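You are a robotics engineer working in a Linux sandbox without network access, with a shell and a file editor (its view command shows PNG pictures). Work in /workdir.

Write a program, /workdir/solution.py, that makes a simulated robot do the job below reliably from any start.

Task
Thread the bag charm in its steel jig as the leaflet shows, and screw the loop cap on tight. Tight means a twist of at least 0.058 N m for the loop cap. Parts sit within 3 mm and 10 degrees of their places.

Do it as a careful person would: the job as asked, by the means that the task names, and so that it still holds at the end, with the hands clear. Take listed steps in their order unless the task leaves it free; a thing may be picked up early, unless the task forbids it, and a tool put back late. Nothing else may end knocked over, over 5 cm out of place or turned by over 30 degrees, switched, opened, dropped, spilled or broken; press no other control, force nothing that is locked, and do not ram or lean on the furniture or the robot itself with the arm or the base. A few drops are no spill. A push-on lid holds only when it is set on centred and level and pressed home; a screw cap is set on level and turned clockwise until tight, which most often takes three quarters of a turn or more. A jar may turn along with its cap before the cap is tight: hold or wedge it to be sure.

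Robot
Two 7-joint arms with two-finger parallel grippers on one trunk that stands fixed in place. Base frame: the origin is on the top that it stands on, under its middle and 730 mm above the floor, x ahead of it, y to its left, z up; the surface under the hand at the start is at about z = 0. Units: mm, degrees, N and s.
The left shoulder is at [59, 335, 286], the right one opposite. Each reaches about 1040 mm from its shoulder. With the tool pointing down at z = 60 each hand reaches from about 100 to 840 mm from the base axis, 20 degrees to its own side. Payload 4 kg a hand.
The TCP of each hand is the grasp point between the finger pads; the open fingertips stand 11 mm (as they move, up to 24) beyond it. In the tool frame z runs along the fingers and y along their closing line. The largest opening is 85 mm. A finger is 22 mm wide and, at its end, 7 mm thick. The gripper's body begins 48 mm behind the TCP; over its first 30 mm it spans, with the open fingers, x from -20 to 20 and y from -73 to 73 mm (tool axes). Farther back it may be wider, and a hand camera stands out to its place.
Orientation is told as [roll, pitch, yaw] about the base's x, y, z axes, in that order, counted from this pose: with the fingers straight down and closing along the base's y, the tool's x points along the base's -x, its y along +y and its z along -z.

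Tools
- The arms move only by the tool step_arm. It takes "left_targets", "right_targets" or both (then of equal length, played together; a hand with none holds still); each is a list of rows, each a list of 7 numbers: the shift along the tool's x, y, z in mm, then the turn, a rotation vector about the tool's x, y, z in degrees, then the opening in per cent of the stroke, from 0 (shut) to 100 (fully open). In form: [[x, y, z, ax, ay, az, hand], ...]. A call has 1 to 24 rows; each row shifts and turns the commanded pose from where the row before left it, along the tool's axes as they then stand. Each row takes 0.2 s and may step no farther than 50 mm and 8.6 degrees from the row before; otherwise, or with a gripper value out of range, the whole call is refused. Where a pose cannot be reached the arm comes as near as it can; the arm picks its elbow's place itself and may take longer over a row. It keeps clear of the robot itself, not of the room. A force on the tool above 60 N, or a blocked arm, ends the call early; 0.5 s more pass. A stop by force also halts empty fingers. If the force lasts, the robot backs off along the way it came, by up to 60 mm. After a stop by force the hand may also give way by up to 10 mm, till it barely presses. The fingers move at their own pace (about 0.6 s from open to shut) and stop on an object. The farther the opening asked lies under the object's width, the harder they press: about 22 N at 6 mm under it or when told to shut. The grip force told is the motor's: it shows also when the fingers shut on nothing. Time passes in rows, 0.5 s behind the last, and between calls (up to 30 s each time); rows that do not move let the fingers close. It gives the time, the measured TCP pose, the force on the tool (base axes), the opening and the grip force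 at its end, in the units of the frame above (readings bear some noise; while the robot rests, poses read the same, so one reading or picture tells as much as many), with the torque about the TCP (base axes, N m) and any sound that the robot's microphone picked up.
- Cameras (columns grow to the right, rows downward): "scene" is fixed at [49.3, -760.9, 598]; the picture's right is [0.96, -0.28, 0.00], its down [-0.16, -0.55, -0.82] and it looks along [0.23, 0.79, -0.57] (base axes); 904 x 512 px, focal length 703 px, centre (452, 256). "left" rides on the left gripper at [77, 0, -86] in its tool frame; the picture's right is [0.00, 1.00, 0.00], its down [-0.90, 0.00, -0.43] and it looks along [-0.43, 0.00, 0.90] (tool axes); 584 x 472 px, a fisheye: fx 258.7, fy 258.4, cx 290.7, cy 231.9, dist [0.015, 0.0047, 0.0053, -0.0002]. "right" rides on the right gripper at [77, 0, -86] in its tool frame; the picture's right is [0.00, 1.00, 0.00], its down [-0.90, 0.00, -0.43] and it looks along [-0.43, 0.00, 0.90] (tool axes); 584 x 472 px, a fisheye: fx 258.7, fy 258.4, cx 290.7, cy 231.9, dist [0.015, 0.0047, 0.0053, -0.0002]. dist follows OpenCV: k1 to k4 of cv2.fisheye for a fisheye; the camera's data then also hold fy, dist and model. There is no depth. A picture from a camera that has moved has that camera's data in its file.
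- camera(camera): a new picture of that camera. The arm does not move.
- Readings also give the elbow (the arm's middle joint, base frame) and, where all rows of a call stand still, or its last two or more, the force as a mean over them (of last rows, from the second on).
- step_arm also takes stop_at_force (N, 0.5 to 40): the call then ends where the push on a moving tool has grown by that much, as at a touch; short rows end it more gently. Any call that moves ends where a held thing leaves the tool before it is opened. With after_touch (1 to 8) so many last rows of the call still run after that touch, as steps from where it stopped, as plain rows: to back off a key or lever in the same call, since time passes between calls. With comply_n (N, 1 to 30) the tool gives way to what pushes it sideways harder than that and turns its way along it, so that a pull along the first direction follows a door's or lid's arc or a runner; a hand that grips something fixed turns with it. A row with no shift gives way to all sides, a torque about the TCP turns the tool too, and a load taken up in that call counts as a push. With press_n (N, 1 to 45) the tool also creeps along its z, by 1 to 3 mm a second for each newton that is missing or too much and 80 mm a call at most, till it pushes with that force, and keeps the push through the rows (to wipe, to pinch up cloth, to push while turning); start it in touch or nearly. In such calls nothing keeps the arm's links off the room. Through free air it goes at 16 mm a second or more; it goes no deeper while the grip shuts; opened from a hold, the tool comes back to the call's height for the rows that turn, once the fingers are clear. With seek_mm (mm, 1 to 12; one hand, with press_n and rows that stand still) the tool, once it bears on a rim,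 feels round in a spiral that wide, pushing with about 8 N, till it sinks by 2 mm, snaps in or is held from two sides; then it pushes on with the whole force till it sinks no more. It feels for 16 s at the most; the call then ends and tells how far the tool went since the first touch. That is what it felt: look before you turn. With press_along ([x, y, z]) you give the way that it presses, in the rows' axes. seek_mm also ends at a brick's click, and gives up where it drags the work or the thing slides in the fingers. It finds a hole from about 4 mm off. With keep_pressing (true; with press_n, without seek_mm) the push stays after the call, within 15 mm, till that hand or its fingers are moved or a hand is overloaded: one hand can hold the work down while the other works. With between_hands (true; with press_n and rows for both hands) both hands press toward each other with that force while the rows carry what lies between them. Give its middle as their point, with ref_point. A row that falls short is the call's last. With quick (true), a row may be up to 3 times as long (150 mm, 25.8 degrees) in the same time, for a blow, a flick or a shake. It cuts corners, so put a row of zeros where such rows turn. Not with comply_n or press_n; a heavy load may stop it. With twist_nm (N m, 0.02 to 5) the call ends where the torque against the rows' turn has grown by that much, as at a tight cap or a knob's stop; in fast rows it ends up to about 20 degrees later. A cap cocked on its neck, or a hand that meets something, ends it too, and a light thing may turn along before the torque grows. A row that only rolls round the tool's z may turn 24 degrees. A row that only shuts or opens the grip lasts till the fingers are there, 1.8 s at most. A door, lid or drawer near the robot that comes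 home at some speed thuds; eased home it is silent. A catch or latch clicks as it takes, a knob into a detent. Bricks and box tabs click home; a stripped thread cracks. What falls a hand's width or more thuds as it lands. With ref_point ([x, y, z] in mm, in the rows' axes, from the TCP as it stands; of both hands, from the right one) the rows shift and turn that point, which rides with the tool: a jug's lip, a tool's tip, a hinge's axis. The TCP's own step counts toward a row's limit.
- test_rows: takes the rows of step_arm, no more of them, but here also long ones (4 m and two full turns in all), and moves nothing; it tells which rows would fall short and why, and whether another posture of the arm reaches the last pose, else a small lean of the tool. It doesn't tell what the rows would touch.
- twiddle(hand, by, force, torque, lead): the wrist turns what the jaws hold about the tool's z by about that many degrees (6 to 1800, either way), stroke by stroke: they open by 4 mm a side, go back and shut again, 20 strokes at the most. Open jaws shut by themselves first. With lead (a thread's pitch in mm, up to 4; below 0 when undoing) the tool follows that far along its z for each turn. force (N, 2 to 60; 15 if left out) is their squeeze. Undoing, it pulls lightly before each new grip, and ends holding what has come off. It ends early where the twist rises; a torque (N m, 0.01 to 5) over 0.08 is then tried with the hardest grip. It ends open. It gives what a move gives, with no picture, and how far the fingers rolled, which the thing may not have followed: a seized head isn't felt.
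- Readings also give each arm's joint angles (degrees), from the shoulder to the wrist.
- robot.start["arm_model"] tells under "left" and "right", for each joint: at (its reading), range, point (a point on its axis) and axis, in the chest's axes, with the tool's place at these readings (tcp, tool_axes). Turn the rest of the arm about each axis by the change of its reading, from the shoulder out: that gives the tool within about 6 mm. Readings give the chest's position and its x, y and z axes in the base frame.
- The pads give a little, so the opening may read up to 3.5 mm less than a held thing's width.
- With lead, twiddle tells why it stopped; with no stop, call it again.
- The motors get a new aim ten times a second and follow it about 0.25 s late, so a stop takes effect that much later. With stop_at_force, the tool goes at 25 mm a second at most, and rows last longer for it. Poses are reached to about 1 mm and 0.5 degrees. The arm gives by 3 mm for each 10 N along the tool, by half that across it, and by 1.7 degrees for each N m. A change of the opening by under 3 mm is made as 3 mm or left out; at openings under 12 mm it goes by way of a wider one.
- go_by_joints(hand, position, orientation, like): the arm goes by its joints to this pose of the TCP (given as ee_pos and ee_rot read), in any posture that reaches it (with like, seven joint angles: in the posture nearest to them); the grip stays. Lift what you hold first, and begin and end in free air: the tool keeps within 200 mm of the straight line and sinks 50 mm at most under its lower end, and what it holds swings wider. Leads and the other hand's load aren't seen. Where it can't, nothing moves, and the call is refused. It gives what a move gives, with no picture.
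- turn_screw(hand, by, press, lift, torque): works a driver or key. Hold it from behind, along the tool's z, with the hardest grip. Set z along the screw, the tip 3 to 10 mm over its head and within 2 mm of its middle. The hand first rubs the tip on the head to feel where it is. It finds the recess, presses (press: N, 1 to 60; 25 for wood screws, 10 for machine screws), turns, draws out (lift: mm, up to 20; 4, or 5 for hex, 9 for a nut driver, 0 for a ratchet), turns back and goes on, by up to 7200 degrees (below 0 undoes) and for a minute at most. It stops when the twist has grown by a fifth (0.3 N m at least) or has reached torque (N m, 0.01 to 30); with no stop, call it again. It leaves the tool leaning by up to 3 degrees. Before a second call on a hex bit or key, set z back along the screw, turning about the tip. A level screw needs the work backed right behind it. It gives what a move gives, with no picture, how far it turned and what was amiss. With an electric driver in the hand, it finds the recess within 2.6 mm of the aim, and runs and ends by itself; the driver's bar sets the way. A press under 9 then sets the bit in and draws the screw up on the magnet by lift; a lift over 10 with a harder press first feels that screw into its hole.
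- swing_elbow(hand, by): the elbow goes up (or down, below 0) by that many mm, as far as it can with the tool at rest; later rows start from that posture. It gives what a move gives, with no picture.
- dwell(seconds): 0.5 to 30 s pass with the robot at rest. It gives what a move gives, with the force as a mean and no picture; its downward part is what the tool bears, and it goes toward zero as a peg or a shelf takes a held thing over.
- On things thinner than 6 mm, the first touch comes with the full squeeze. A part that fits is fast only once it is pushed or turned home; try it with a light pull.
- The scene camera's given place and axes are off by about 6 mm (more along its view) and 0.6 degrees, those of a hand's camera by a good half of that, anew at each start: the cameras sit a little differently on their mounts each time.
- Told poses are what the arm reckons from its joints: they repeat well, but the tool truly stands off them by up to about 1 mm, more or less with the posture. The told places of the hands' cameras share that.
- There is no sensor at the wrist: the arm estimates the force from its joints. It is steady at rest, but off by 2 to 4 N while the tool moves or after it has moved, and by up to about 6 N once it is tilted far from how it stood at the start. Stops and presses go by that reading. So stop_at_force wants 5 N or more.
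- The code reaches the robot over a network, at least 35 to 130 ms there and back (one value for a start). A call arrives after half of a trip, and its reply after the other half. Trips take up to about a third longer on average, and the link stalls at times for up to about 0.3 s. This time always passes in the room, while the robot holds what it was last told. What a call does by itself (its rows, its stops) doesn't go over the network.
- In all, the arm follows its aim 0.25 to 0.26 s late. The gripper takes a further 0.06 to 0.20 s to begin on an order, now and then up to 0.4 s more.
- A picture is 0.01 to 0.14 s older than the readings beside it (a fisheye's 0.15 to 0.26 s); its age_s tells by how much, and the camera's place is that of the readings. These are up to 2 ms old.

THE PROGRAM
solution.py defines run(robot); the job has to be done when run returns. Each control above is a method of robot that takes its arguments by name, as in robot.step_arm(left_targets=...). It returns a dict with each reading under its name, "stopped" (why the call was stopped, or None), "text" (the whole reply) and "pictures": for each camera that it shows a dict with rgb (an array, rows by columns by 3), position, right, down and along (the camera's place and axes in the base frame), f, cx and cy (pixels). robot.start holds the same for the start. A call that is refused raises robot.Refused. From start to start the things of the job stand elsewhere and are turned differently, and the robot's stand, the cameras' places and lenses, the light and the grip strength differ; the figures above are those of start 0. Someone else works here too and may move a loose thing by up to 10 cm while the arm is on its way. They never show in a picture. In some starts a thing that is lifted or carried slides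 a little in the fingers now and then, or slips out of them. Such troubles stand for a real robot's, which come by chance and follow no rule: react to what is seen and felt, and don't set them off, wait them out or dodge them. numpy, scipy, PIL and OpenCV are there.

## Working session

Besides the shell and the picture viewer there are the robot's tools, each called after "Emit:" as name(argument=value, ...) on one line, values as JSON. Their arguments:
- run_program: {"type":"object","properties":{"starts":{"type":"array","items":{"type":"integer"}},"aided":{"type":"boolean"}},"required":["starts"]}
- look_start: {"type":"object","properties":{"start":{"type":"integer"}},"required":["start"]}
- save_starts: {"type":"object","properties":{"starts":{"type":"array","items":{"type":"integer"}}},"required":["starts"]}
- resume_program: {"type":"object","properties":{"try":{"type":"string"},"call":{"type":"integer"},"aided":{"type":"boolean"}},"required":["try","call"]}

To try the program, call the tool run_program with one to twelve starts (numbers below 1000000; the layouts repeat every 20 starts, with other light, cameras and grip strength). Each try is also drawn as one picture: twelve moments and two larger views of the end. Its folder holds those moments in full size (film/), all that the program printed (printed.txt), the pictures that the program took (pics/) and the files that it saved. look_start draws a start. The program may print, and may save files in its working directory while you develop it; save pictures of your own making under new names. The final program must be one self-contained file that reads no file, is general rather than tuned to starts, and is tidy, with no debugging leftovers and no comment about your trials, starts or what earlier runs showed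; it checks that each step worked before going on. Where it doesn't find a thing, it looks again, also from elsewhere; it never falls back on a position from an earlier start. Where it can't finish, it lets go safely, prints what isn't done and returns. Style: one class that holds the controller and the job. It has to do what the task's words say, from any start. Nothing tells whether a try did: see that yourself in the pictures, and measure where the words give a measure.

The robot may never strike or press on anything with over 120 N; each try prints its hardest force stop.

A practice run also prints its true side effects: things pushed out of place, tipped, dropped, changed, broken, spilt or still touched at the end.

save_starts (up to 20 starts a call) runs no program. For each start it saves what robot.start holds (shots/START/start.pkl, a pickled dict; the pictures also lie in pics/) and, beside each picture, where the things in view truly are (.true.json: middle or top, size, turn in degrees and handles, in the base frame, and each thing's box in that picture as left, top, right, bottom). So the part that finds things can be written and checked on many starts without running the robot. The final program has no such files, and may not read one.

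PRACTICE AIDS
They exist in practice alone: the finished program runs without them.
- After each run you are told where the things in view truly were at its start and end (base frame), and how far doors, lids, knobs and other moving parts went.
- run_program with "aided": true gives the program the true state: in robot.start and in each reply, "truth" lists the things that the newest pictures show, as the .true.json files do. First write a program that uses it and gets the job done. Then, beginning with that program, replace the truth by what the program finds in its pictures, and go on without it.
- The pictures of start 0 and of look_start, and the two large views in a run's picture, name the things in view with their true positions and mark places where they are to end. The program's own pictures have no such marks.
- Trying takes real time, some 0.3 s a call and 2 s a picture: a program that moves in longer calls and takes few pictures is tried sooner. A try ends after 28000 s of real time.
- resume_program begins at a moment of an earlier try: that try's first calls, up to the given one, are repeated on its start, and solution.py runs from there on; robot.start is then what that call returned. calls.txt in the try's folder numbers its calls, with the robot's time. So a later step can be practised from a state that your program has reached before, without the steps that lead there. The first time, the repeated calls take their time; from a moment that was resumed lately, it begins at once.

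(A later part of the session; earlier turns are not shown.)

```bash
cd /workdir && wc -l src/*.py && cat src/00_head.py src/10_motion.py
```

```text
    93 src/00_head.py
   296 src/10_motion.py
   114 src/20_sight.py
   188 src/21_fit.py
   162 src/22_find.py
   172 src/30_plan.py
   438 src/40_job.py
     4 src/50_run.py
   148 src/aided.py
     1 src/am.py
   143 src/dev.py
     9 src/dev_init.py
    15 src/drop.py
    16 src/hold.py
  1799 total
"""Threads the bag charm in its jig and screws the loop cap on. Units: mm, degrees, N."""
from collections import namedtuple
from contextlib import suppress
from itertools import product
from types import SimpleNamespace as Record

import cv2
import numpy as np
from scipy import ndimage
from scipy.sparse.csgraph import dijkstra
from scipy.spatial.distance import cdist
from scipy.spatial.transform import Rotation

HANDS = ("right", "left")
SIDE = {"left": 1.0, "right": -1.0}
X, Y, Z = np.eye(3)
DOWN = np.diag([-1.0, 1.0, -1.0])

# The gripper, in its tool frame.
STROKE, PAD_END, PAD_HALF, PALM = 85.0, 24.0, 11.0, -48.0
LENS = np.array([77.0, 0.0, -86.0])

# The work board and what is fitted to it, in the board's frame.
BOARD = np.array([110.0, 190.0, 9.0])
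JIG_AT, HOLDER_AT = np.array([-20.0, 0.0, 0.0]), np.array([72.0, 125.0, 0.0])
PINS = [(x, y) for x in (-62.0, 0.0) for y in (-155.0, -95.0, 95.0, 155.0)] + [(72.0, -125.0)]
PLATE_TOP, JIG_TOP, SLOT_FLOOR = 19.0, 37.0, 21.0
BAR_LENGTH, COLLAR_TOP = 127.0, 36.0
CAP_GRIP, LOOP_GRIP, PITCH, TIGHT = 168.0, 179.0, 0.7, 0.058
CELL = 2.0
LOOP_YAW = 90.0 + 65.0
DETOUR = 9.0
EMPTY = np.zeros((0, 4))

# Hues as log(red / green), log(green / blue) against the table's.
HUES = {"wood": (0.18, 0.25), "aluminium": (-0.02, -0.07), "copper": (0.43, 0.32), "brass": (0.14, 0.49),
        "pink": (0.41, -0.24), "teal": (-1.06, -0.1), "purple": (0.35, -0.8)}

# The parts in the leaflet's order. A part's frame has z along the bar; its bulk lies that far up from its middle.
BAR, CAP = "charm bar", "loop cap"
Part = namedtuple("Part", "shape colour width height bulk contrast reversible letter", defaults=[0.0, 1.0, False, None])
PARTS = {
    BAR: Part("bar", "brass", 3.2, BAR_LENGTH, bulk=-48.0, contrast=0.7),
    "wooden bead": Part("ball", "wood", 18.0, 16.0, reversible=True),
    "aluminium cube": Part("cube", "aluminium", 14.0, 14.0, letter="Y"),
    "copper cube": Part("cube", "copper", 14.0, 14.0, reversible=True, letter="O"),
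    "brass cube": Part("cube", "brass", 14.0, 14.0, letter="J"),
    "pink bead": Part("disc", "pink", 20.0, 10.0, reversible=True),
    "teal bead": Part("ball", "teal", 17.0, 15.0, reversible=True),
    CAP: Part("cap", "brass", 14.0, 14.0, bulk=3.0),
}
LOOK_ALIKES = {BAR: ["brass cube", CAP], "aluminium cube": ["pink bead"], "brass cube": [CAP], CAP: ["brass cube"]}
LETTERS = {
    "Y": [[(0, -3.7), (0, -2), (0, -0.3), (1.25, 1.6), (2.5, 3.5)], [(0, -0.3), (-1.25, 1.6), (-2.5, 3.5)]],
    "O": [[(2.9 * np.cos(angle), 3.3 * np.sin(angle)) for angle in np.linspace(0, 2 * np.pi, 11)]],
    "J": [[(-0.6, 3.1), (1.5, 3.1), (1.5, 0.5), (1.5, -2.1), (0.7, -3.2), (-1.1, -3.2), (-2.2, -1.9)]],
}


class Failed(Exception):
    """A step that did not work."""


class OutOfReach(Failed):
    """A pose that an arm cannot take, or has no clear way to."""


class Lost(Exception):
    """A thing that cannot be found."""


def unit(v):
    v = np.asarray(v, float)
    return v / (np.linalg.norm(v, axis=-1, keepdims=True) + 1e-12)


def turn(axis, angle):
    """Rotation matrices about an axis, for one angle or many."""
    return Rotation.from_rotvec(np.multiply.outer(angle, axis), degrees=True).as_matrix()


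def heading(v):
    return np.degrees(np.arctan2(v[..., 1], v[..., 0]))


def frame(z, near_x):
    """Axes (as columns) with the given z, and x as near as can be to near_x."""
    z = unit(z)
    y = unit(np.cross(z, near_x))
    return np.stack([np.cross(y, z), y, np.broadcast_to(z, y.shape)], -1)


class CharmJob:
    # ------------------------------------------------------------------ arm model

    def read_arms(self):
        """Takes the shoulders, link lengths and joint ranges from the robot's own model."""
        self.arm = {}
        for hand in HANDS:
            model = self.robot.start["arm_model"][hand]
            point = np.array(model["point"] + [model["tcp"]]) + self.state["chest position"]
            shoulder = np.array([*point[0, :2], point[1, 2]])
            lengths = np.linalg.norm(np.diff([shoulder, *point[3::2]], axis=0), axis=1)
            self.arm[hand] = Record(shoulder=shoulder, lengths=lengths, range=np.array(model["range"]))

    def postures(self, hand, pos, axes):
        """Elbow-up joint angles for many tool poses, and how far each is from a limit or a singularity."""
        arm, side = self.arm[hand], SIDE[hand]
        upper, fore, tool = arm.lengths
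        pos, axes = np.reshape(pos, (-1, 3)), np.reshape(axes, (-1, 3, 3))
        reach = pos - tool * axes[:, :, 2] - arm.shoulder
        span, out = np.linalg.norm(reach, axis=1), np.hypot(reach[:, 0], reach[:, 1])
        swing = np.degrees(np.arctan2(reach[:, 1], reach[:, 0]))
        elbow = np.arccos(np.clip((span ** 2 - upper ** 2 - fore ** 2) / (2 * upper * fore), -1, 1))
        lean = np.arctan2(out, reach[:, 2]) - np.arctan2(fore * np.sin(elbow), upper + fore * np.cos(elbow))
        lean, elbow = np.degrees(lean), np.degrees(elbow)
        rest = np.swapaxes(turn(Z, swing) @ turn(Y, lean + elbow), 1, 2) @ axes * [-1, -1, 1]
        flip = np.where(rest[:, 0, 2] < -0.8 * np.hypot(rest[:, 0, 2], rest[:, 1, 2]), -1, 1)
        wrist = np.degrees([np.arctan2(flip * rest[:, 1, 2], flip * rest[:, 0, 2]),
                            flip * np.arccos(np.clip(rest[:, 2, 2], -1, 1)),
                            np.arctan2(flip * rest[:, 2, 1], -flip * rest[:, 2, 0])])
        joints = np.stack([-side * swing, lean, 0 * lean, elbow, side * wrist[0], wrist[1], side * wrist[2]], 1)
        room = np.minimum(joints - arm.range[:, 0], arm.range[:, 1] - joints)
        ease = np.min([room[:, 1:6].min(1), room[:, 6] / 2, abs(wrist[1]) - 6, elbow - 20, (out - 90) / 3,
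                       (135 - abs(swing)) / 2], axis=0)
        return joints, ease

    def chain(self, hand, joints):
        """Elbow, wrist, tool place and tool axes for many postures."""
        arm, side = self.arm[hand], SIDE[hand]
        q = (np.reshape(joints, (-1, 7)) * [-side, 1, side, 1, side, 1, side]).T
        upper = turn(Z, q[0]) @ turn(Y, q[1]) @ turn(Z, q[2])
        fore = upper @ turn(Y, q[3]) @ turn(Z, q[4])
        axes = fore @ turn(Y, q[5]) @ turn(Z, q[6]) * [-1, -1, 1]
        elbow = arm.shoulder + arm.lengths[0] * upper[:, :, 2]
        wrist = elbow + arm.lengths[1] * fore[:, :, 2]
        return elbow, wrist, wrist + arm.lengths[2] * axes[:, :, 2], axes

    @staticmethod
    def finger_end(gap):
        """How far the fingertips stand beyond the TCP at an opening."""
        return PAD_END - 57.0 + np.sqrt(57.0 ** 2 - (gap / 2 - 6.2) ** 2)

    def finger_balls(self, gap):
        """The two fingers as balls (x, y, z, radius) in the tool frame."""
        end, half = self.finger_end(gap), gap / 2
        balls = [(x, half + y, end - z, 0) for x in (-11, -5.5, 0, 5.5, 11) for y in (0, 7) for z in (0, 7, 14)]
        balls += [(x, half + 8, end - z, 8) for x in (-4, 4) for z in (18, 30)]
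        return np.concatenate([balls, np.multiply(balls, [1, -1, 1, 1])])

    @staticmethod
    def hand_balls(gap):
        """The knuckles, body, cameras and wrist as balls in the tool frame."""
        half = gap / 2
        paired = [(0, half + 18, -26, 20), (0, half + 22, -45, 20), (0, 45, -62, 24), (0, 18, -72, 24),
                  (68, 24, -158, 27)]
        middle = [(0, 0, z, 41) for z in range(-105, -290, -25)]
        middle += [(85, 0, -103, 26), (55, 0, -125, 15), (-45, 0, -110, 28)]
        return np.concatenate([paired, np.multiply(paired, [1, -1, 1, 1]), middle])

    @staticmethod
    def carried(balls, pos, axes):
        """Tool-frame balls in the base frame, for many tool poses."""
        centres = np.reshape(pos, (-1, 1, 3)) + balls[:, :3] @ np.swapaxes(np.reshape(axes, (-1, 3, 3)), 1, 2)
        return np.concatenate([centres, np.broadcast_to(balls[:, 3:], (*centres.shape[:2], 1))], 2)

    def arm_balls(self, hand, joints, tool_balls):
        """The arm's links and the given tool balls in the base frame, for many postures."""
        elbow, wrist, pos, axes = self.chain(hand, joints)
        shoulder = self.arm[hand].shoulder
        links = [(shoulder + t * (elbow - shoulder), r) for t, r in ((0.5, 55), (0.75, 62), (1, 76))]
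        links += [(elbow + t * (wrist - elbow), r) for t, r in ((0.25, 62), (0.5, 50), (0.75, 48), (1, 60))]
        links = np.stack([np.column_stack([c, np.full(len(c), r)]) for c, r in links], 1)
        return np.concatenate([links, self.carried(tool_balls, pos, axes)], 1)

    # ------------------------------------------------------------------ keeping clear

    def on_board(self, place):
        return self.board.pos + self.board.axes @ place

    def filled(self):
        """How far up from its foot the bar is covered."""
        return COLLAR_TOP + sum(PARTS[name].height for name in self.done if name != BAR)

    def fixtures(self):
        """The robot's stand, the walls and the leaflet as boxes (origin, axes, low corner, high corner)."""
        boxes = [(np.zeros(3), np.eye(3), low, high) for low, high in (
            ((-125, -24, 0), (52, 24, 118)), ((-125, -24, 82), (74, 24, 118)), ((-38, -38, 0), (38, 38, 75)),
            ((-24, -52, 0), (24, 52, 50)))]
        boxes.append((110 * Z, turn(Y, -13.0), (-24, -20, 0), (18, 20, 900)))
        boxes.append((110 * Z, turn(Y, -13.0), (-90, -90, 740), (90, 90, 950)))
        if self.board:
            boxes += [(self.board.pos, self.board.axes, low, high) for low, high in (
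                ((-2000, 515, 0), (2000, 900, 2000)), ((-2000, -1200, 0), (2000, -640, 2000)),
                ((385, -2000, 0), (900, 2000, 2000)))]
        if self.leaflet:
            boxes.append((self.leaflet.pos, self.leaflet.axes, (0, -270, 0), (150, 270, 305)))
        return boxes

    def obstacles(self, with_bar):
        """All boxes that the arms keep off."""
        boxes = self.fixtures() + [(np.zeros(3), np.eye(3), (-2000, -2000, -500), (2000, 2000, 0))]
        if self.board:
            local = [(-BOARD, BOARD), (HOLDER_AT - (10, 19, 0), HOLDER_AT + (10, 19, 23))]
            local += [((x - 2, y - 2, 0), (x + 2, y + 2, 17)) for x, y in PINS]
            boxes += [(self.board.pos, self.board.axes, low, high) for low, high in local]
        if self.jig:
            boxes += [(self.jig.pos, self.jig.axes, (-x, -y, 0), (x, y, z))
                      for x, y, z in ((30, 40, PLATE_TOP), (10, 20, JIG_TOP))]
        if self.bar and with_bar:
            boxes += [(self.bar.pos, self.bar.axes, (-r, -r, 0), (r, r, z))
                      for r, z in ((9, self.filled() + 15 * (CAP in self.done)), (3, BAR_LENGTH))]
        return boxes

    @staticmethod
    def distances(points, boxes):
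        """How far each point is from each box; negative inside it."""
        origins, axes, low, high = (np.float32(column) for column in zip(*boxes))
        middles = np.einsum("bi,bij->jb", origins, axes) + (low + high).T / 2
        out = abs(np.float32(points) @ axes.T - middles[:, None]) - (high - low).T[:, None] / 2
        return np.sqrt(np.square(np.maximum(out, 0)).sum(0)) + np.minimum(out.max(0), 0)

    def clearance(self, hand, balls, with_bar=True):
        """For many sets of balls, the least distance of each set to every obstacle and to the other arm."""
        centres, radii = balls[..., :3], balls[..., 3]
        boxes = self.distances(centres.reshape(-1, 3), self.obstacles(with_bar)).reshape(*radii.shape, -1)
        gaps = list((boxes - radii[..., None]).min(1).T)
        for arm in self.arm.values():
            offset = centres - arm.shoulder
            column = np.hypot(np.hypot(offset[..., 0], offset[..., 1]), np.maximum(offset[..., 2], 0)) - 50
            gaps.append((np.minimum(column, np.linalg.norm(offset, axis=2) - 76) - radii).min(1))
        other = self.other(hand)
        bulk = np.array([(0, 0, -25, 75), (25, 0, -125, 90), (0, 0, -230, 55)])
        if self.pose(other)[0][2] < 400:
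            bulk = np.concatenate([self.hand_balls(self.gap(other)), [(0, 0, 6, 20 + self.gap(other) / 2)]])
        apart = [(np.linalg.norm(centres - ball[:3], axis=2) - ball[3] - radii).min(1)
                 for ball in self.arm_balls(other, self.joints(other), bulk)[0]]
        return np.stack(gaps + [np.min(apart, 0) - 15], 1)

    def rate_poses(self, hand, pos, axes, gap, with_bar=True, fingers=True):
        """A cost for each tool pose: infinite out of reach or too near something, zero when easy."""
        joints, ease = self.postures(hand, pos, axes)
        cost = np.full(len(joints), np.inf)
        good = ease > 3
        if good.any():
            tool = np.concatenate([self.hand_balls(gap)] + [self.finger_balls(gap)[::3]] * fingers)
            room = self.clearance(hand, self.arm_balls(hand, joints[good], tool), with_bar).min(1)
            squeeze = np.maximum(1 - ease[good] / 18, 0) ** 2 + np.maximum(1 - room / 30, 0) ** 2
            cost[good] = np.where(room > 4, 3 * squeeze, np.inf)
        return cost

    def way_is_clear(self, hand, start, end):
        """Whether the straight way between two postures keeps the arm and its load off everything."""
        way = np.linspace(start, end, int(abs(end - start).max() / 2) + 8)
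        gap = self.opening[hand]
        tool = np.concatenate([self.hand_balls(gap), self.finger_balls(gap)[::3], self.load[hand]])
        room = self.clearance(hand, self.arm_balls(hand, way, tool))
        ends = np.minimum(room[0], room[-1])
        return bool((room >= np.minimum(np.minimum(0.6 * ends, ends - 1), 20)).all())

    # ------------------------------------------------------------------ moving

    @staticmethod
    def other(hand):
        return HANDS[1 - HANDS.index(hand)]

    def joints(self, hand):
        return np.array(self.state[hand + "_joint angles"])

    def pose(self, hand):
        """The measured place and axes of a tool."""
        axes = Rotation.from_euler("xyz", self.state[hand + "_ee_rot"], degrees=True).as_matrix() @ DOWN
        return np.array(self.state[hand + "_ee_pos"]), axes

    def gap(self, hand):
        return self.state[hand + "_finger_gap"]

    @staticmethod
    def rest_pose(hand):
        return np.array([390.0, 325.0 * SIDE[hand], 510.0]), turn(Y, -10.0) @ turn(Z, 180.0) @ DOWN

    def hop(self, hand, pos, axes, joints, splits=3):
        """One straight move by the joints. Where the tool would bow out far, the robot takes a way of its own
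        choosing: such a move, or one that it refuses, is made in halves."""
        way = np.linspace(self.joints(hand), joints, 9)
        _, _, places, turns = self.chain(hand, way)
        sag = min(places[0, 2], pos[2]) - places[:, 2].min()
        bow = np.linalg.norm(places - np.linspace(places[0], pos, 9), axis=1).max()
        if sag < 35 and bow < 170:
            angles = Rotation.from_matrix(axes @ DOWN).as_euler("xyz", degrees=True)
            with suppress(self.robot.Refused):
                self.state = self.robot.go_by_joints(hand=hand, position=pos.tolist(), orientation=angles.tolist(),
                                                     like=joints.tolist())
                self.trail[hand] = [self.aim[hand], *self.trail[hand][:11]]
                self.aim[hand] = self.pose(hand) if self.state["stopped"] else (pos, axes)
                if self.state["stopped"]:
                    raise Failed(f"the {hand} arm was stopped on its way ({self.state['stopped']})")
                return
        if not splits:
            raise OutOfReach(f"the {hand} arm cannot get there")
        self.hop(hand, places[4], turns[4], way[4], splits - 1)
        self.hop(hand, pos, axes, joints, splits - 1)

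    def waypoints(self, hand, here, goal):
        """Poses that a way may pass: the last ones taken, those over both of its ends, and a grid over the work."""
        stops = list(self.trail[hand])
        for pos, axes in (here, goal):
            level = frame(-Z, axes[:, 0])
            stops += [(pos - 50 * axes[:, 2], axes), (pos + (90, 0, 50), axes)]
            for height in (90, 150, 210, 270, 340):
                if height > pos[2]:
                    stops.append((np.array([*pos[:2], height]), axes))
                stops.append((np.array([*(pos - 150 * axes[:, 2])[:2], height]), level))
            for x, y, z in ((300, 0, 230), (400, 100, 300), (250, 100, 320), (330, 250, 340), (300, -100, 230),
                            (180, -60, 210), (200, -170, 130), (330, -180, 200)):
                stops.append((np.array([x, y * SIDE[hand], z], float), level))
        return stops

    def travel(self, hand, pos, axes):
        """Takes the tool to a pose in free air by the shortest clear chain of joint moves."""
        stops = [self.aim[hand], (pos, axes)] + self.waypoints(hand, self.aim[hand], (pos, axes))
        joints, ease = self.postures(hand, [p for p, _ in stops], [a for _, a in stops])
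        joints[0], ease[0] = self.joints(hand), 1
        length = 25 + np.linalg.norm((joints[:, None] - joints) * (1, 1, 1, 1, 0.5, 0.7, 0.3), axis=2)
        length *= np.outer(ease > 0, ease > 0)
        clear = set()
        while True:
            after = dijkstra(length, indices=1, return_predecessors=True)[1]
            if after[0] < 0:
                raise OutOfReach(f"no clear way for the {hand} arm")
            route = [0]
            while route[-1] != 1:
                route.append(after[route[-1]])
            for leg in zip(route, route[1:]):
                if leg not in clear and not self.way_is_clear(hand, *joints[list(leg)]):
                    length[leg] = length[leg[::-1]] = 0
                    break
                clear.add(leg)
            else:
                break
        for stop in route[1:]:
            self.hop(hand, *stops[stop], joints[stop])

    def park(self, hand):
        pos, axes = self.rest_pose(hand)
        if np.linalg.norm(self.pose(hand)[0] - pos) > 5:
            self.travel(hand, pos, axes)

    def play(self, hand, rows, **options):
        opening = 100 * self.opening[hand] / STROKE
        self.state = self.robot.step_arm(**{hand + "_targets": [[*map(float, row), opening] for row in rows]},
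                                         **options)

    def slide(self, hand, pos, axes=None, step=10.0, **options):
        """Moves the tool in a straight line. Tells whether it went all the way."""
        start, start_axes = self.aim[hand]
        axes = start_axes if axes is None else axes
        shift = pos - start
        spin = Rotation.from_matrix(start_axes.T @ axes).as_rotvec(degrees=True)
        count = int(np.clip(np.ceil(max(np.linalg.norm(shift) / step, np.linalg.norm(spin) / 5)), 1, 24))
        self.play(hand, [[*shift @ start_axes @ turn(spin, i / count) / count, *spin / count]
                         for i in range(count)], **options)
        reached = self.pose(hand)
        if self.state["stopped"]:
            pos = start + unit(shift) * ((reached[0] - start) @ unit(shift))
        on_line = np.linalg.norm(reached[0] - pos) < 3 and abs(reached[1] - axes).max() < 0.03
        self.aim[hand] = (pos, axes) if on_line else reached
        return on_line and not self.state["stopped"]

    def shift(self, hand, by, **options):
        return self.slide(hand, self.aim[hand][0] + by, **options)

    def set_grip(self, hand, gap):
        self.opening[hand] = float(gap)
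        self.play(hand, [np.zeros(6)])

    def feel(self, hand):
        """The mean force and torque on a tool at rest."""
        self.state = self.robot.dwell(seconds=1.5)
        return np.array([*self.state[hand + "_ft_force"], *self.state[hand + "_ft_torque"]])

    def easiest(self, hand, pos, axes, cost=0.0):
        """Of many tool poses the one that costs least with the way to it."""
        pos, axes = np.array(pos), np.array(axes)
        effort = abs(self.postures(hand, pos, axes)[0] - self.joints(hand)).max(1) / 150
        cost = cost + effort + self.rate_poses(hand, pos, axes, self.opening[hand])
        if np.isinf(cost.min()):
            raise OutOfReach(f"the {hand} hand cannot get there")
        return pos[cost.argmin()], axes[cost.argmin()]
```

```bash
cd /workdir && cat src/30_plan.py
```

```text
    # ------------------------------------------------------------------ planning grasps

    def floor(self, pos):
        """The height of what a part at this place lies on."""
        on_board = (abs((pos - self.board.pos) @ self.board.axes)[..., :2] < BOARD[:2]).all(-1)
        on_plate = (abs((pos - self.jig.pos) @ self.jig.axes)[..., :2] < (30, 40)).all(-1)
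        return np.where(on_plate, PLATE_TOP, np.where(on_board, BOARD[2], 0.0))

    def clutter(self, name=None, thing=None):
        """The places of all loose parts on the map, but for the given one."""
        places = np.array([spot.pos for colour in HUES for spot in self.spots(colour) if spot.mark > 0.2] + [-1000 * Z])
        return places[cdist(places, thing.pos + self.spine(name) @ thing.axes.T).min(1) > 13] if thing else places

    def closing_lines(self, part, thing):
        """The lines along which the fingers can close on a part, each with the part's width there."""
        axis = thing.axes[:, 2]
        if part.shape == "cube":
            lines = [sign * thing.axes[:, i] for i in (0, 1) for sign in (1, -1) if abs(thing.axes[2, i]) < 0.75]
        elif abs(axis[2]) > 0.97:
            lines = (thing.axes @ turn(Z, np.arange(0, 360, 15.0)))[:, :, 0]
        else:
            lines = turn(axis, np.array([0, 180, 20, -20, 160, 200.0])) @ unit(np.cross(axis, Z))
        by_its_ends = part.shape not in ("cap", "bar") and abs(axis[2]) < 0.5
        return [(line, part.width) for line in lines] + [(axis, part.height), (-axis, part.height)] * int(by_its_ends)

    def grasps(self, name, thing):
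        """The ways to take a part with the fingers clear of all else; seat is the part's place in the tool."""
        part, found = PARTS[name], []
        rise = min(thing.pos[2] - self.floor(thing.pos), 9.0) - 1.5
        for line, width in self.closing_lines(part, thing):
            plumb = unit(line * line[2] - Z)
            for pitch in (0.0, 7.0, -7.0, 15.0, -15.0, 30.0, -30.0, 45.0, -45.0, 55.0, -55.0):
                axes = frame(plumb, np.cross(line, plumb)) @ turn(Y, pitch)
                sin, cos = np.sin(np.radians(abs(pitch))), np.cos(np.radians(pitch))
                inward = 6 * max(1 - abs(pitch) / 45, 0)
                for less, aside, spare in product((0.0, 1.5, 3.0), (0.0, 7.0, -7.0)[:1 if pitch else 3], (16.0, 6.0)):
                    depth = (rise - less - inward * sin) / (sin + cos)
                    across = (PAD_HALF - depth - inward) * -np.sign(axes[2, 0]) if pitch else aside
                    seat = np.array([across, 0.0, PAD_END - depth])
                    cost = abs(pitch) / 20 + less / 1.5 + abs(aside) / 7 + (16 - spare) / 8 + 6 * abs(line[2])
                    if depth >= (2.5 if part.shape == "ball" else 1.0):
                        found.append(Record(pos=thing.pos - axes @ seat, axes=axes, seat=seat, cost=cost,
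                                            width=width, gap=width + spare))
        balls = {(width, gap): np.concatenate([self.finger_balls(gap + 1), self.finger_balls(width)])
                 for width, gap in {(grasp.width, grasp.gap) for grasp in found}}
        swept = np.concatenate([self.carried(balls[grasp.width, grasp.gap], grasp.pos, grasp.axes) for grasp in found])
        room = self.clearance(HANDS[0], swept)[:, :-1].min(1)
        loose = np.min([(np.linalg.norm(swept[..., :3] - place, axis=2) - swept[..., 3]).min(1)
                        for place in self.clutter(name, thing)], 0)
        for grasp, distance in zip(found, loose):
            grasp.cost += max(15 - distance, 0) ** 2 / 4
        return [grasp for grasp, free in zip(found, room) if free > 1.1]

    def seat_on_bar(self, name):
        """Where the next part's middle belongs."""
        return self.jig.pos + Z * (SLOT_FLOOR + self.filled() * (name != BAR) + PARTS[name].height / 2)

    def best_delivery(self, hand, name, held):
        """The cost and tool axes of the best way down the bar for a part with this pose in the tool."""
        part = PARTS[name]
        yaws = np.arange(0, 360, {"cube": 90.0, "bar": 180.0}.get(part.shape, 10.0))
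        goals = self.jig.axes @ turn(Z, yaws)
        cost = {CAP: (((yaws - LOOP_YAW + 90) % 180 - 90) / 10) ** 2, BAR: yaws / 45}.get(name, 0 * yaws)
        if part.reversible:
            goals, cost = np.concatenate([goals, goals @ DOWN]), np.tile(cost, 2)
        axes = goals @ held.axes.T
        cost = np.minimum(cost, 1.5 * DETOUR) + (np.degrees(np.arccos(np.clip(-axes[:, 2, 2], -1, 1))) / 35) ** 2
        cost += 4 * np.maximum(0.7 - axes[:, 2] @ unit(LENS - held.pos), 0)
        axes, cost = axes[axes[:, 2, 2] < -0.3], cost[axes[:, 2, 2] < -0.3]
        if not len(axes):
            return np.inf, None
        for centre in (self.jig.pos + (SLOT_FLOOR + BAR_LENGTH + 35) * Z, self.seat_on_bar(name)):
            cost += self.rate_poses(hand, centre - axes @ held.pos, axes, part.width + 16, with_bar=False) / 2
        return cost.min(), axes[cost.argmin()]

    @staticmethod
    def detour(name, held):
        """The cost of laying a part down from this pose in the tool, upright or on its side, and taking it anew."""
        top = abs(held.axes[2, 2]) if PARTS[name].reversible else -held.axes[2, 2]
        lean = np.degrees(np.arccos(np.clip(top, -1, 1)))
        return min([steps * DETOUR + (tilt / 35) ** 2 for steps, tilt in ((1, lean), (2, lean - 90)) if tilt < 62],
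                   default=4 * DETOUR)

    def plan_pick(self, name, thing, hands, whim):
        """The grasp that is best for both taking a part and threading it; whim varies the choice."""
        grasps, plans = self.grasps(name, thing), [Record(cost=np.inf)]
        pos, axes = np.array([grasp.pos for grasp in grasps]), np.array([grasp.axes for grasp in grasps])
        for hand in hands if grasps else ():
            reach = np.max([self.rate_poses(hand, place, axes, PARTS[name].width + 16, fingers=False)
                            for place in (pos, pos - 35 * axes[:, :, 2], pos + 25 * Z)], axis=0)
            onward = {}
            for grasp, cost in zip(grasps, reach):
                if np.isfinite(cost):
                    held = Record(pos=grasp.seat, axes=grasp.axes.T @ thing.axes)
                    key = tuple(np.round(held.axes[:, 2] * 12))
                    if key not in onward:
                        onward[key] = min(self.best_delivery(hand, name, held)[0], self.detour(name, held))
                    cost += grasp.cost + onward[key] + whim * self.random.random()
                    plans.append(Record(**{**vars(grasp), "cost": cost}, hand=hand))
        return min(plans, key=lambda plan: plan.cost)

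    def free_places(self, near):
        """Places with much room round them, on the table or on the board, the nearest first."""
        places = self.map.grid[::18, ::18].reshape(-1, 3)
        local = abs((places - self.board.pos) @ self.board.axes)[:, :2]
        free = (abs((local - BOARD[:2]).max(1)) > 32) & (local < (200, 290)).all(1)
        free &= self.distances(places + 50 * Z, self.obstacles(True)).min(1) > 49
        free &= cdist(places, self.clutter()).min(1) > 50
        return sorted(places[free], key=lambda place: np.linalg.norm(place - near))

    def plan_set_down(self, hand, name, held):
        """The tool pose that lays a held part on a free place, upright or else handy for the next grasp."""
        part, tips, options = PARTS[name], self.finger_balls(self.gap(hand)), []
        places = self.free_places(self.pose(hand)[0])[:30]
        yaws = np.arange(0, 90 if part.shape == "cube" else 360, 30.0)
        for way_up, yawed in product(np.unique(self.ways_up(part), axis=0), turn(Z, yaws)):
            goal = yawed @ way_up
            axes, top = goal @ held.axes.T, goal[:, 2] * (-1 if part.reversible and goal[2, 2] < -0.5 else 1)
            if axes[2, 2] < -0.42 and (top[2] > -0.5 or axes[2, 2] < -0.85):
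                rest = (part.height if abs(top[2]) > 0.5 else max(part.width, 12)) / 2 + 0.5
                drop = max((tips[:, 3] - (tips[:, :3] - held.pos) @ axes[2]).max() + 1 - rest, 0)
                cost = (1 if name == BAR else -1) * DETOUR * top[2] + 3 * axes[2, 2] + drop / 5
                again = frame(-1.01 * Z - top, goal[:, 0] if abs(top[2]) > 0.5 else top)
                options += [(place + (rest + drop) * Z, axes, again, cost + rank / 15)
                            for rank, place in enumerate(places)]
        if options:
            middles, axes, again, cost = map(np.array, zip(*options))
            pos = middles - axes @ held.pos
            cost += self.rate_poses(hand, pos, axes, part.width + 16, fingers=False)
            regrasps = [self.rate_poses(hand, middles - 20 * again[:, :, 2], again @ turn(Z, roll), 30, fingers=False)
                        for roll in (0.0, 180.0)]
            cost += np.minimum(np.minimum(*regrasps), 2 * DETOUR)
            for point in self.spine(name):
                places = middles + axes @ held.axes @ point
                crowded = cdist(places, self.clutter()).min(1) < 28
                crowded |= self.distances(places + 20 * Z, self.obstacles(True)).min(1) < 24
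                cost += DETOUR * (crowded | (self.floor(places) != self.floor(middles)))
            if np.isfinite(cost.min()):
                return pos[cost.argmin()], axes[cost.argmin()]
        raise Failed(f"no place to lay the {name} down")

    def plan_nudge(self, name, thing):
        """The stroke of shut fingertips that best pushes a part out of a tight spot."""
        floor, strokes = self.floor(thing.pos), []
        middle = self.bulk(name, thing) * (1, 1, 0)
        heights = floor + 2, 2 * thing.pos[2] - floor - 3.7, 2 * thing.pos[2] - floor - 2.7
        walls = [box for box in self.obstacles(True) if box[3][2] > floor]
        clutter, tips = self.clutter(name, thing), self.finger_balls(3)
        for yawed in turn(Z, np.arange(0, 360, 15.0)):
            way = yawed[:, 1]
            path = middle + np.outer(np.linspace(0, 28, 8), way) + (floor + 4) * Z
            room = self.distances(path, walls).min(1)
            overhead = self.distances(path[-1:] + 80 * Z, walls).min()
            crowding = max(26 - cdist(np.vstack([path, path - 22 * way]), clutter).min(), 0)
            cost = crowding - min(room[-1], 30) / 3 - min(overhead, 110) / 10 + 6 * (self.floor(path[-1] + 12 * way) != floor)
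            if room.min() < min(room[0], 12):
                continue
            for lean, roll, height in product((0.0, 20.0, -12.0, -25.0), (0.0, 180.0), heights):
                axes = yawed @ turn(X, -lean) @ turn(Z, roll) @ DOWN
                start = middle - 24 * way + (height + 8.5 * abs(axes[2, 1])) * Z - PAD_END * axes[:, 2]
                swept = self.carried(tips, start + np.outer(np.linspace(0, 38, 8), way), [axes] * 8)
                if self.distances(swept[..., :3].reshape(-1, 3), walls).min() > 0.7:
                    strokes.append(Record(pos=start, axes=axes, way=38 * way,
                                          cost=cost + abs(lean) / 15 + (height - floor) / 6))
        plans = [(stroke.cost + self.rate_poses(hand, [stroke.pos, stroke.pos + stroke.way, stroke.pos + 30 * Z],
                                                [stroke.axes] * 3, 3, fingers=False).max(), hand, stroke)
                 for hand in HANDS for stroke in strokes]
        cost, hand, stroke = min(plans, key=lambda plan: plan[0], default=(np.inf, None, None))
        if np.isinf(cost):
            raise Failed("there is no room for the fingers")
        return hand, stroke
```

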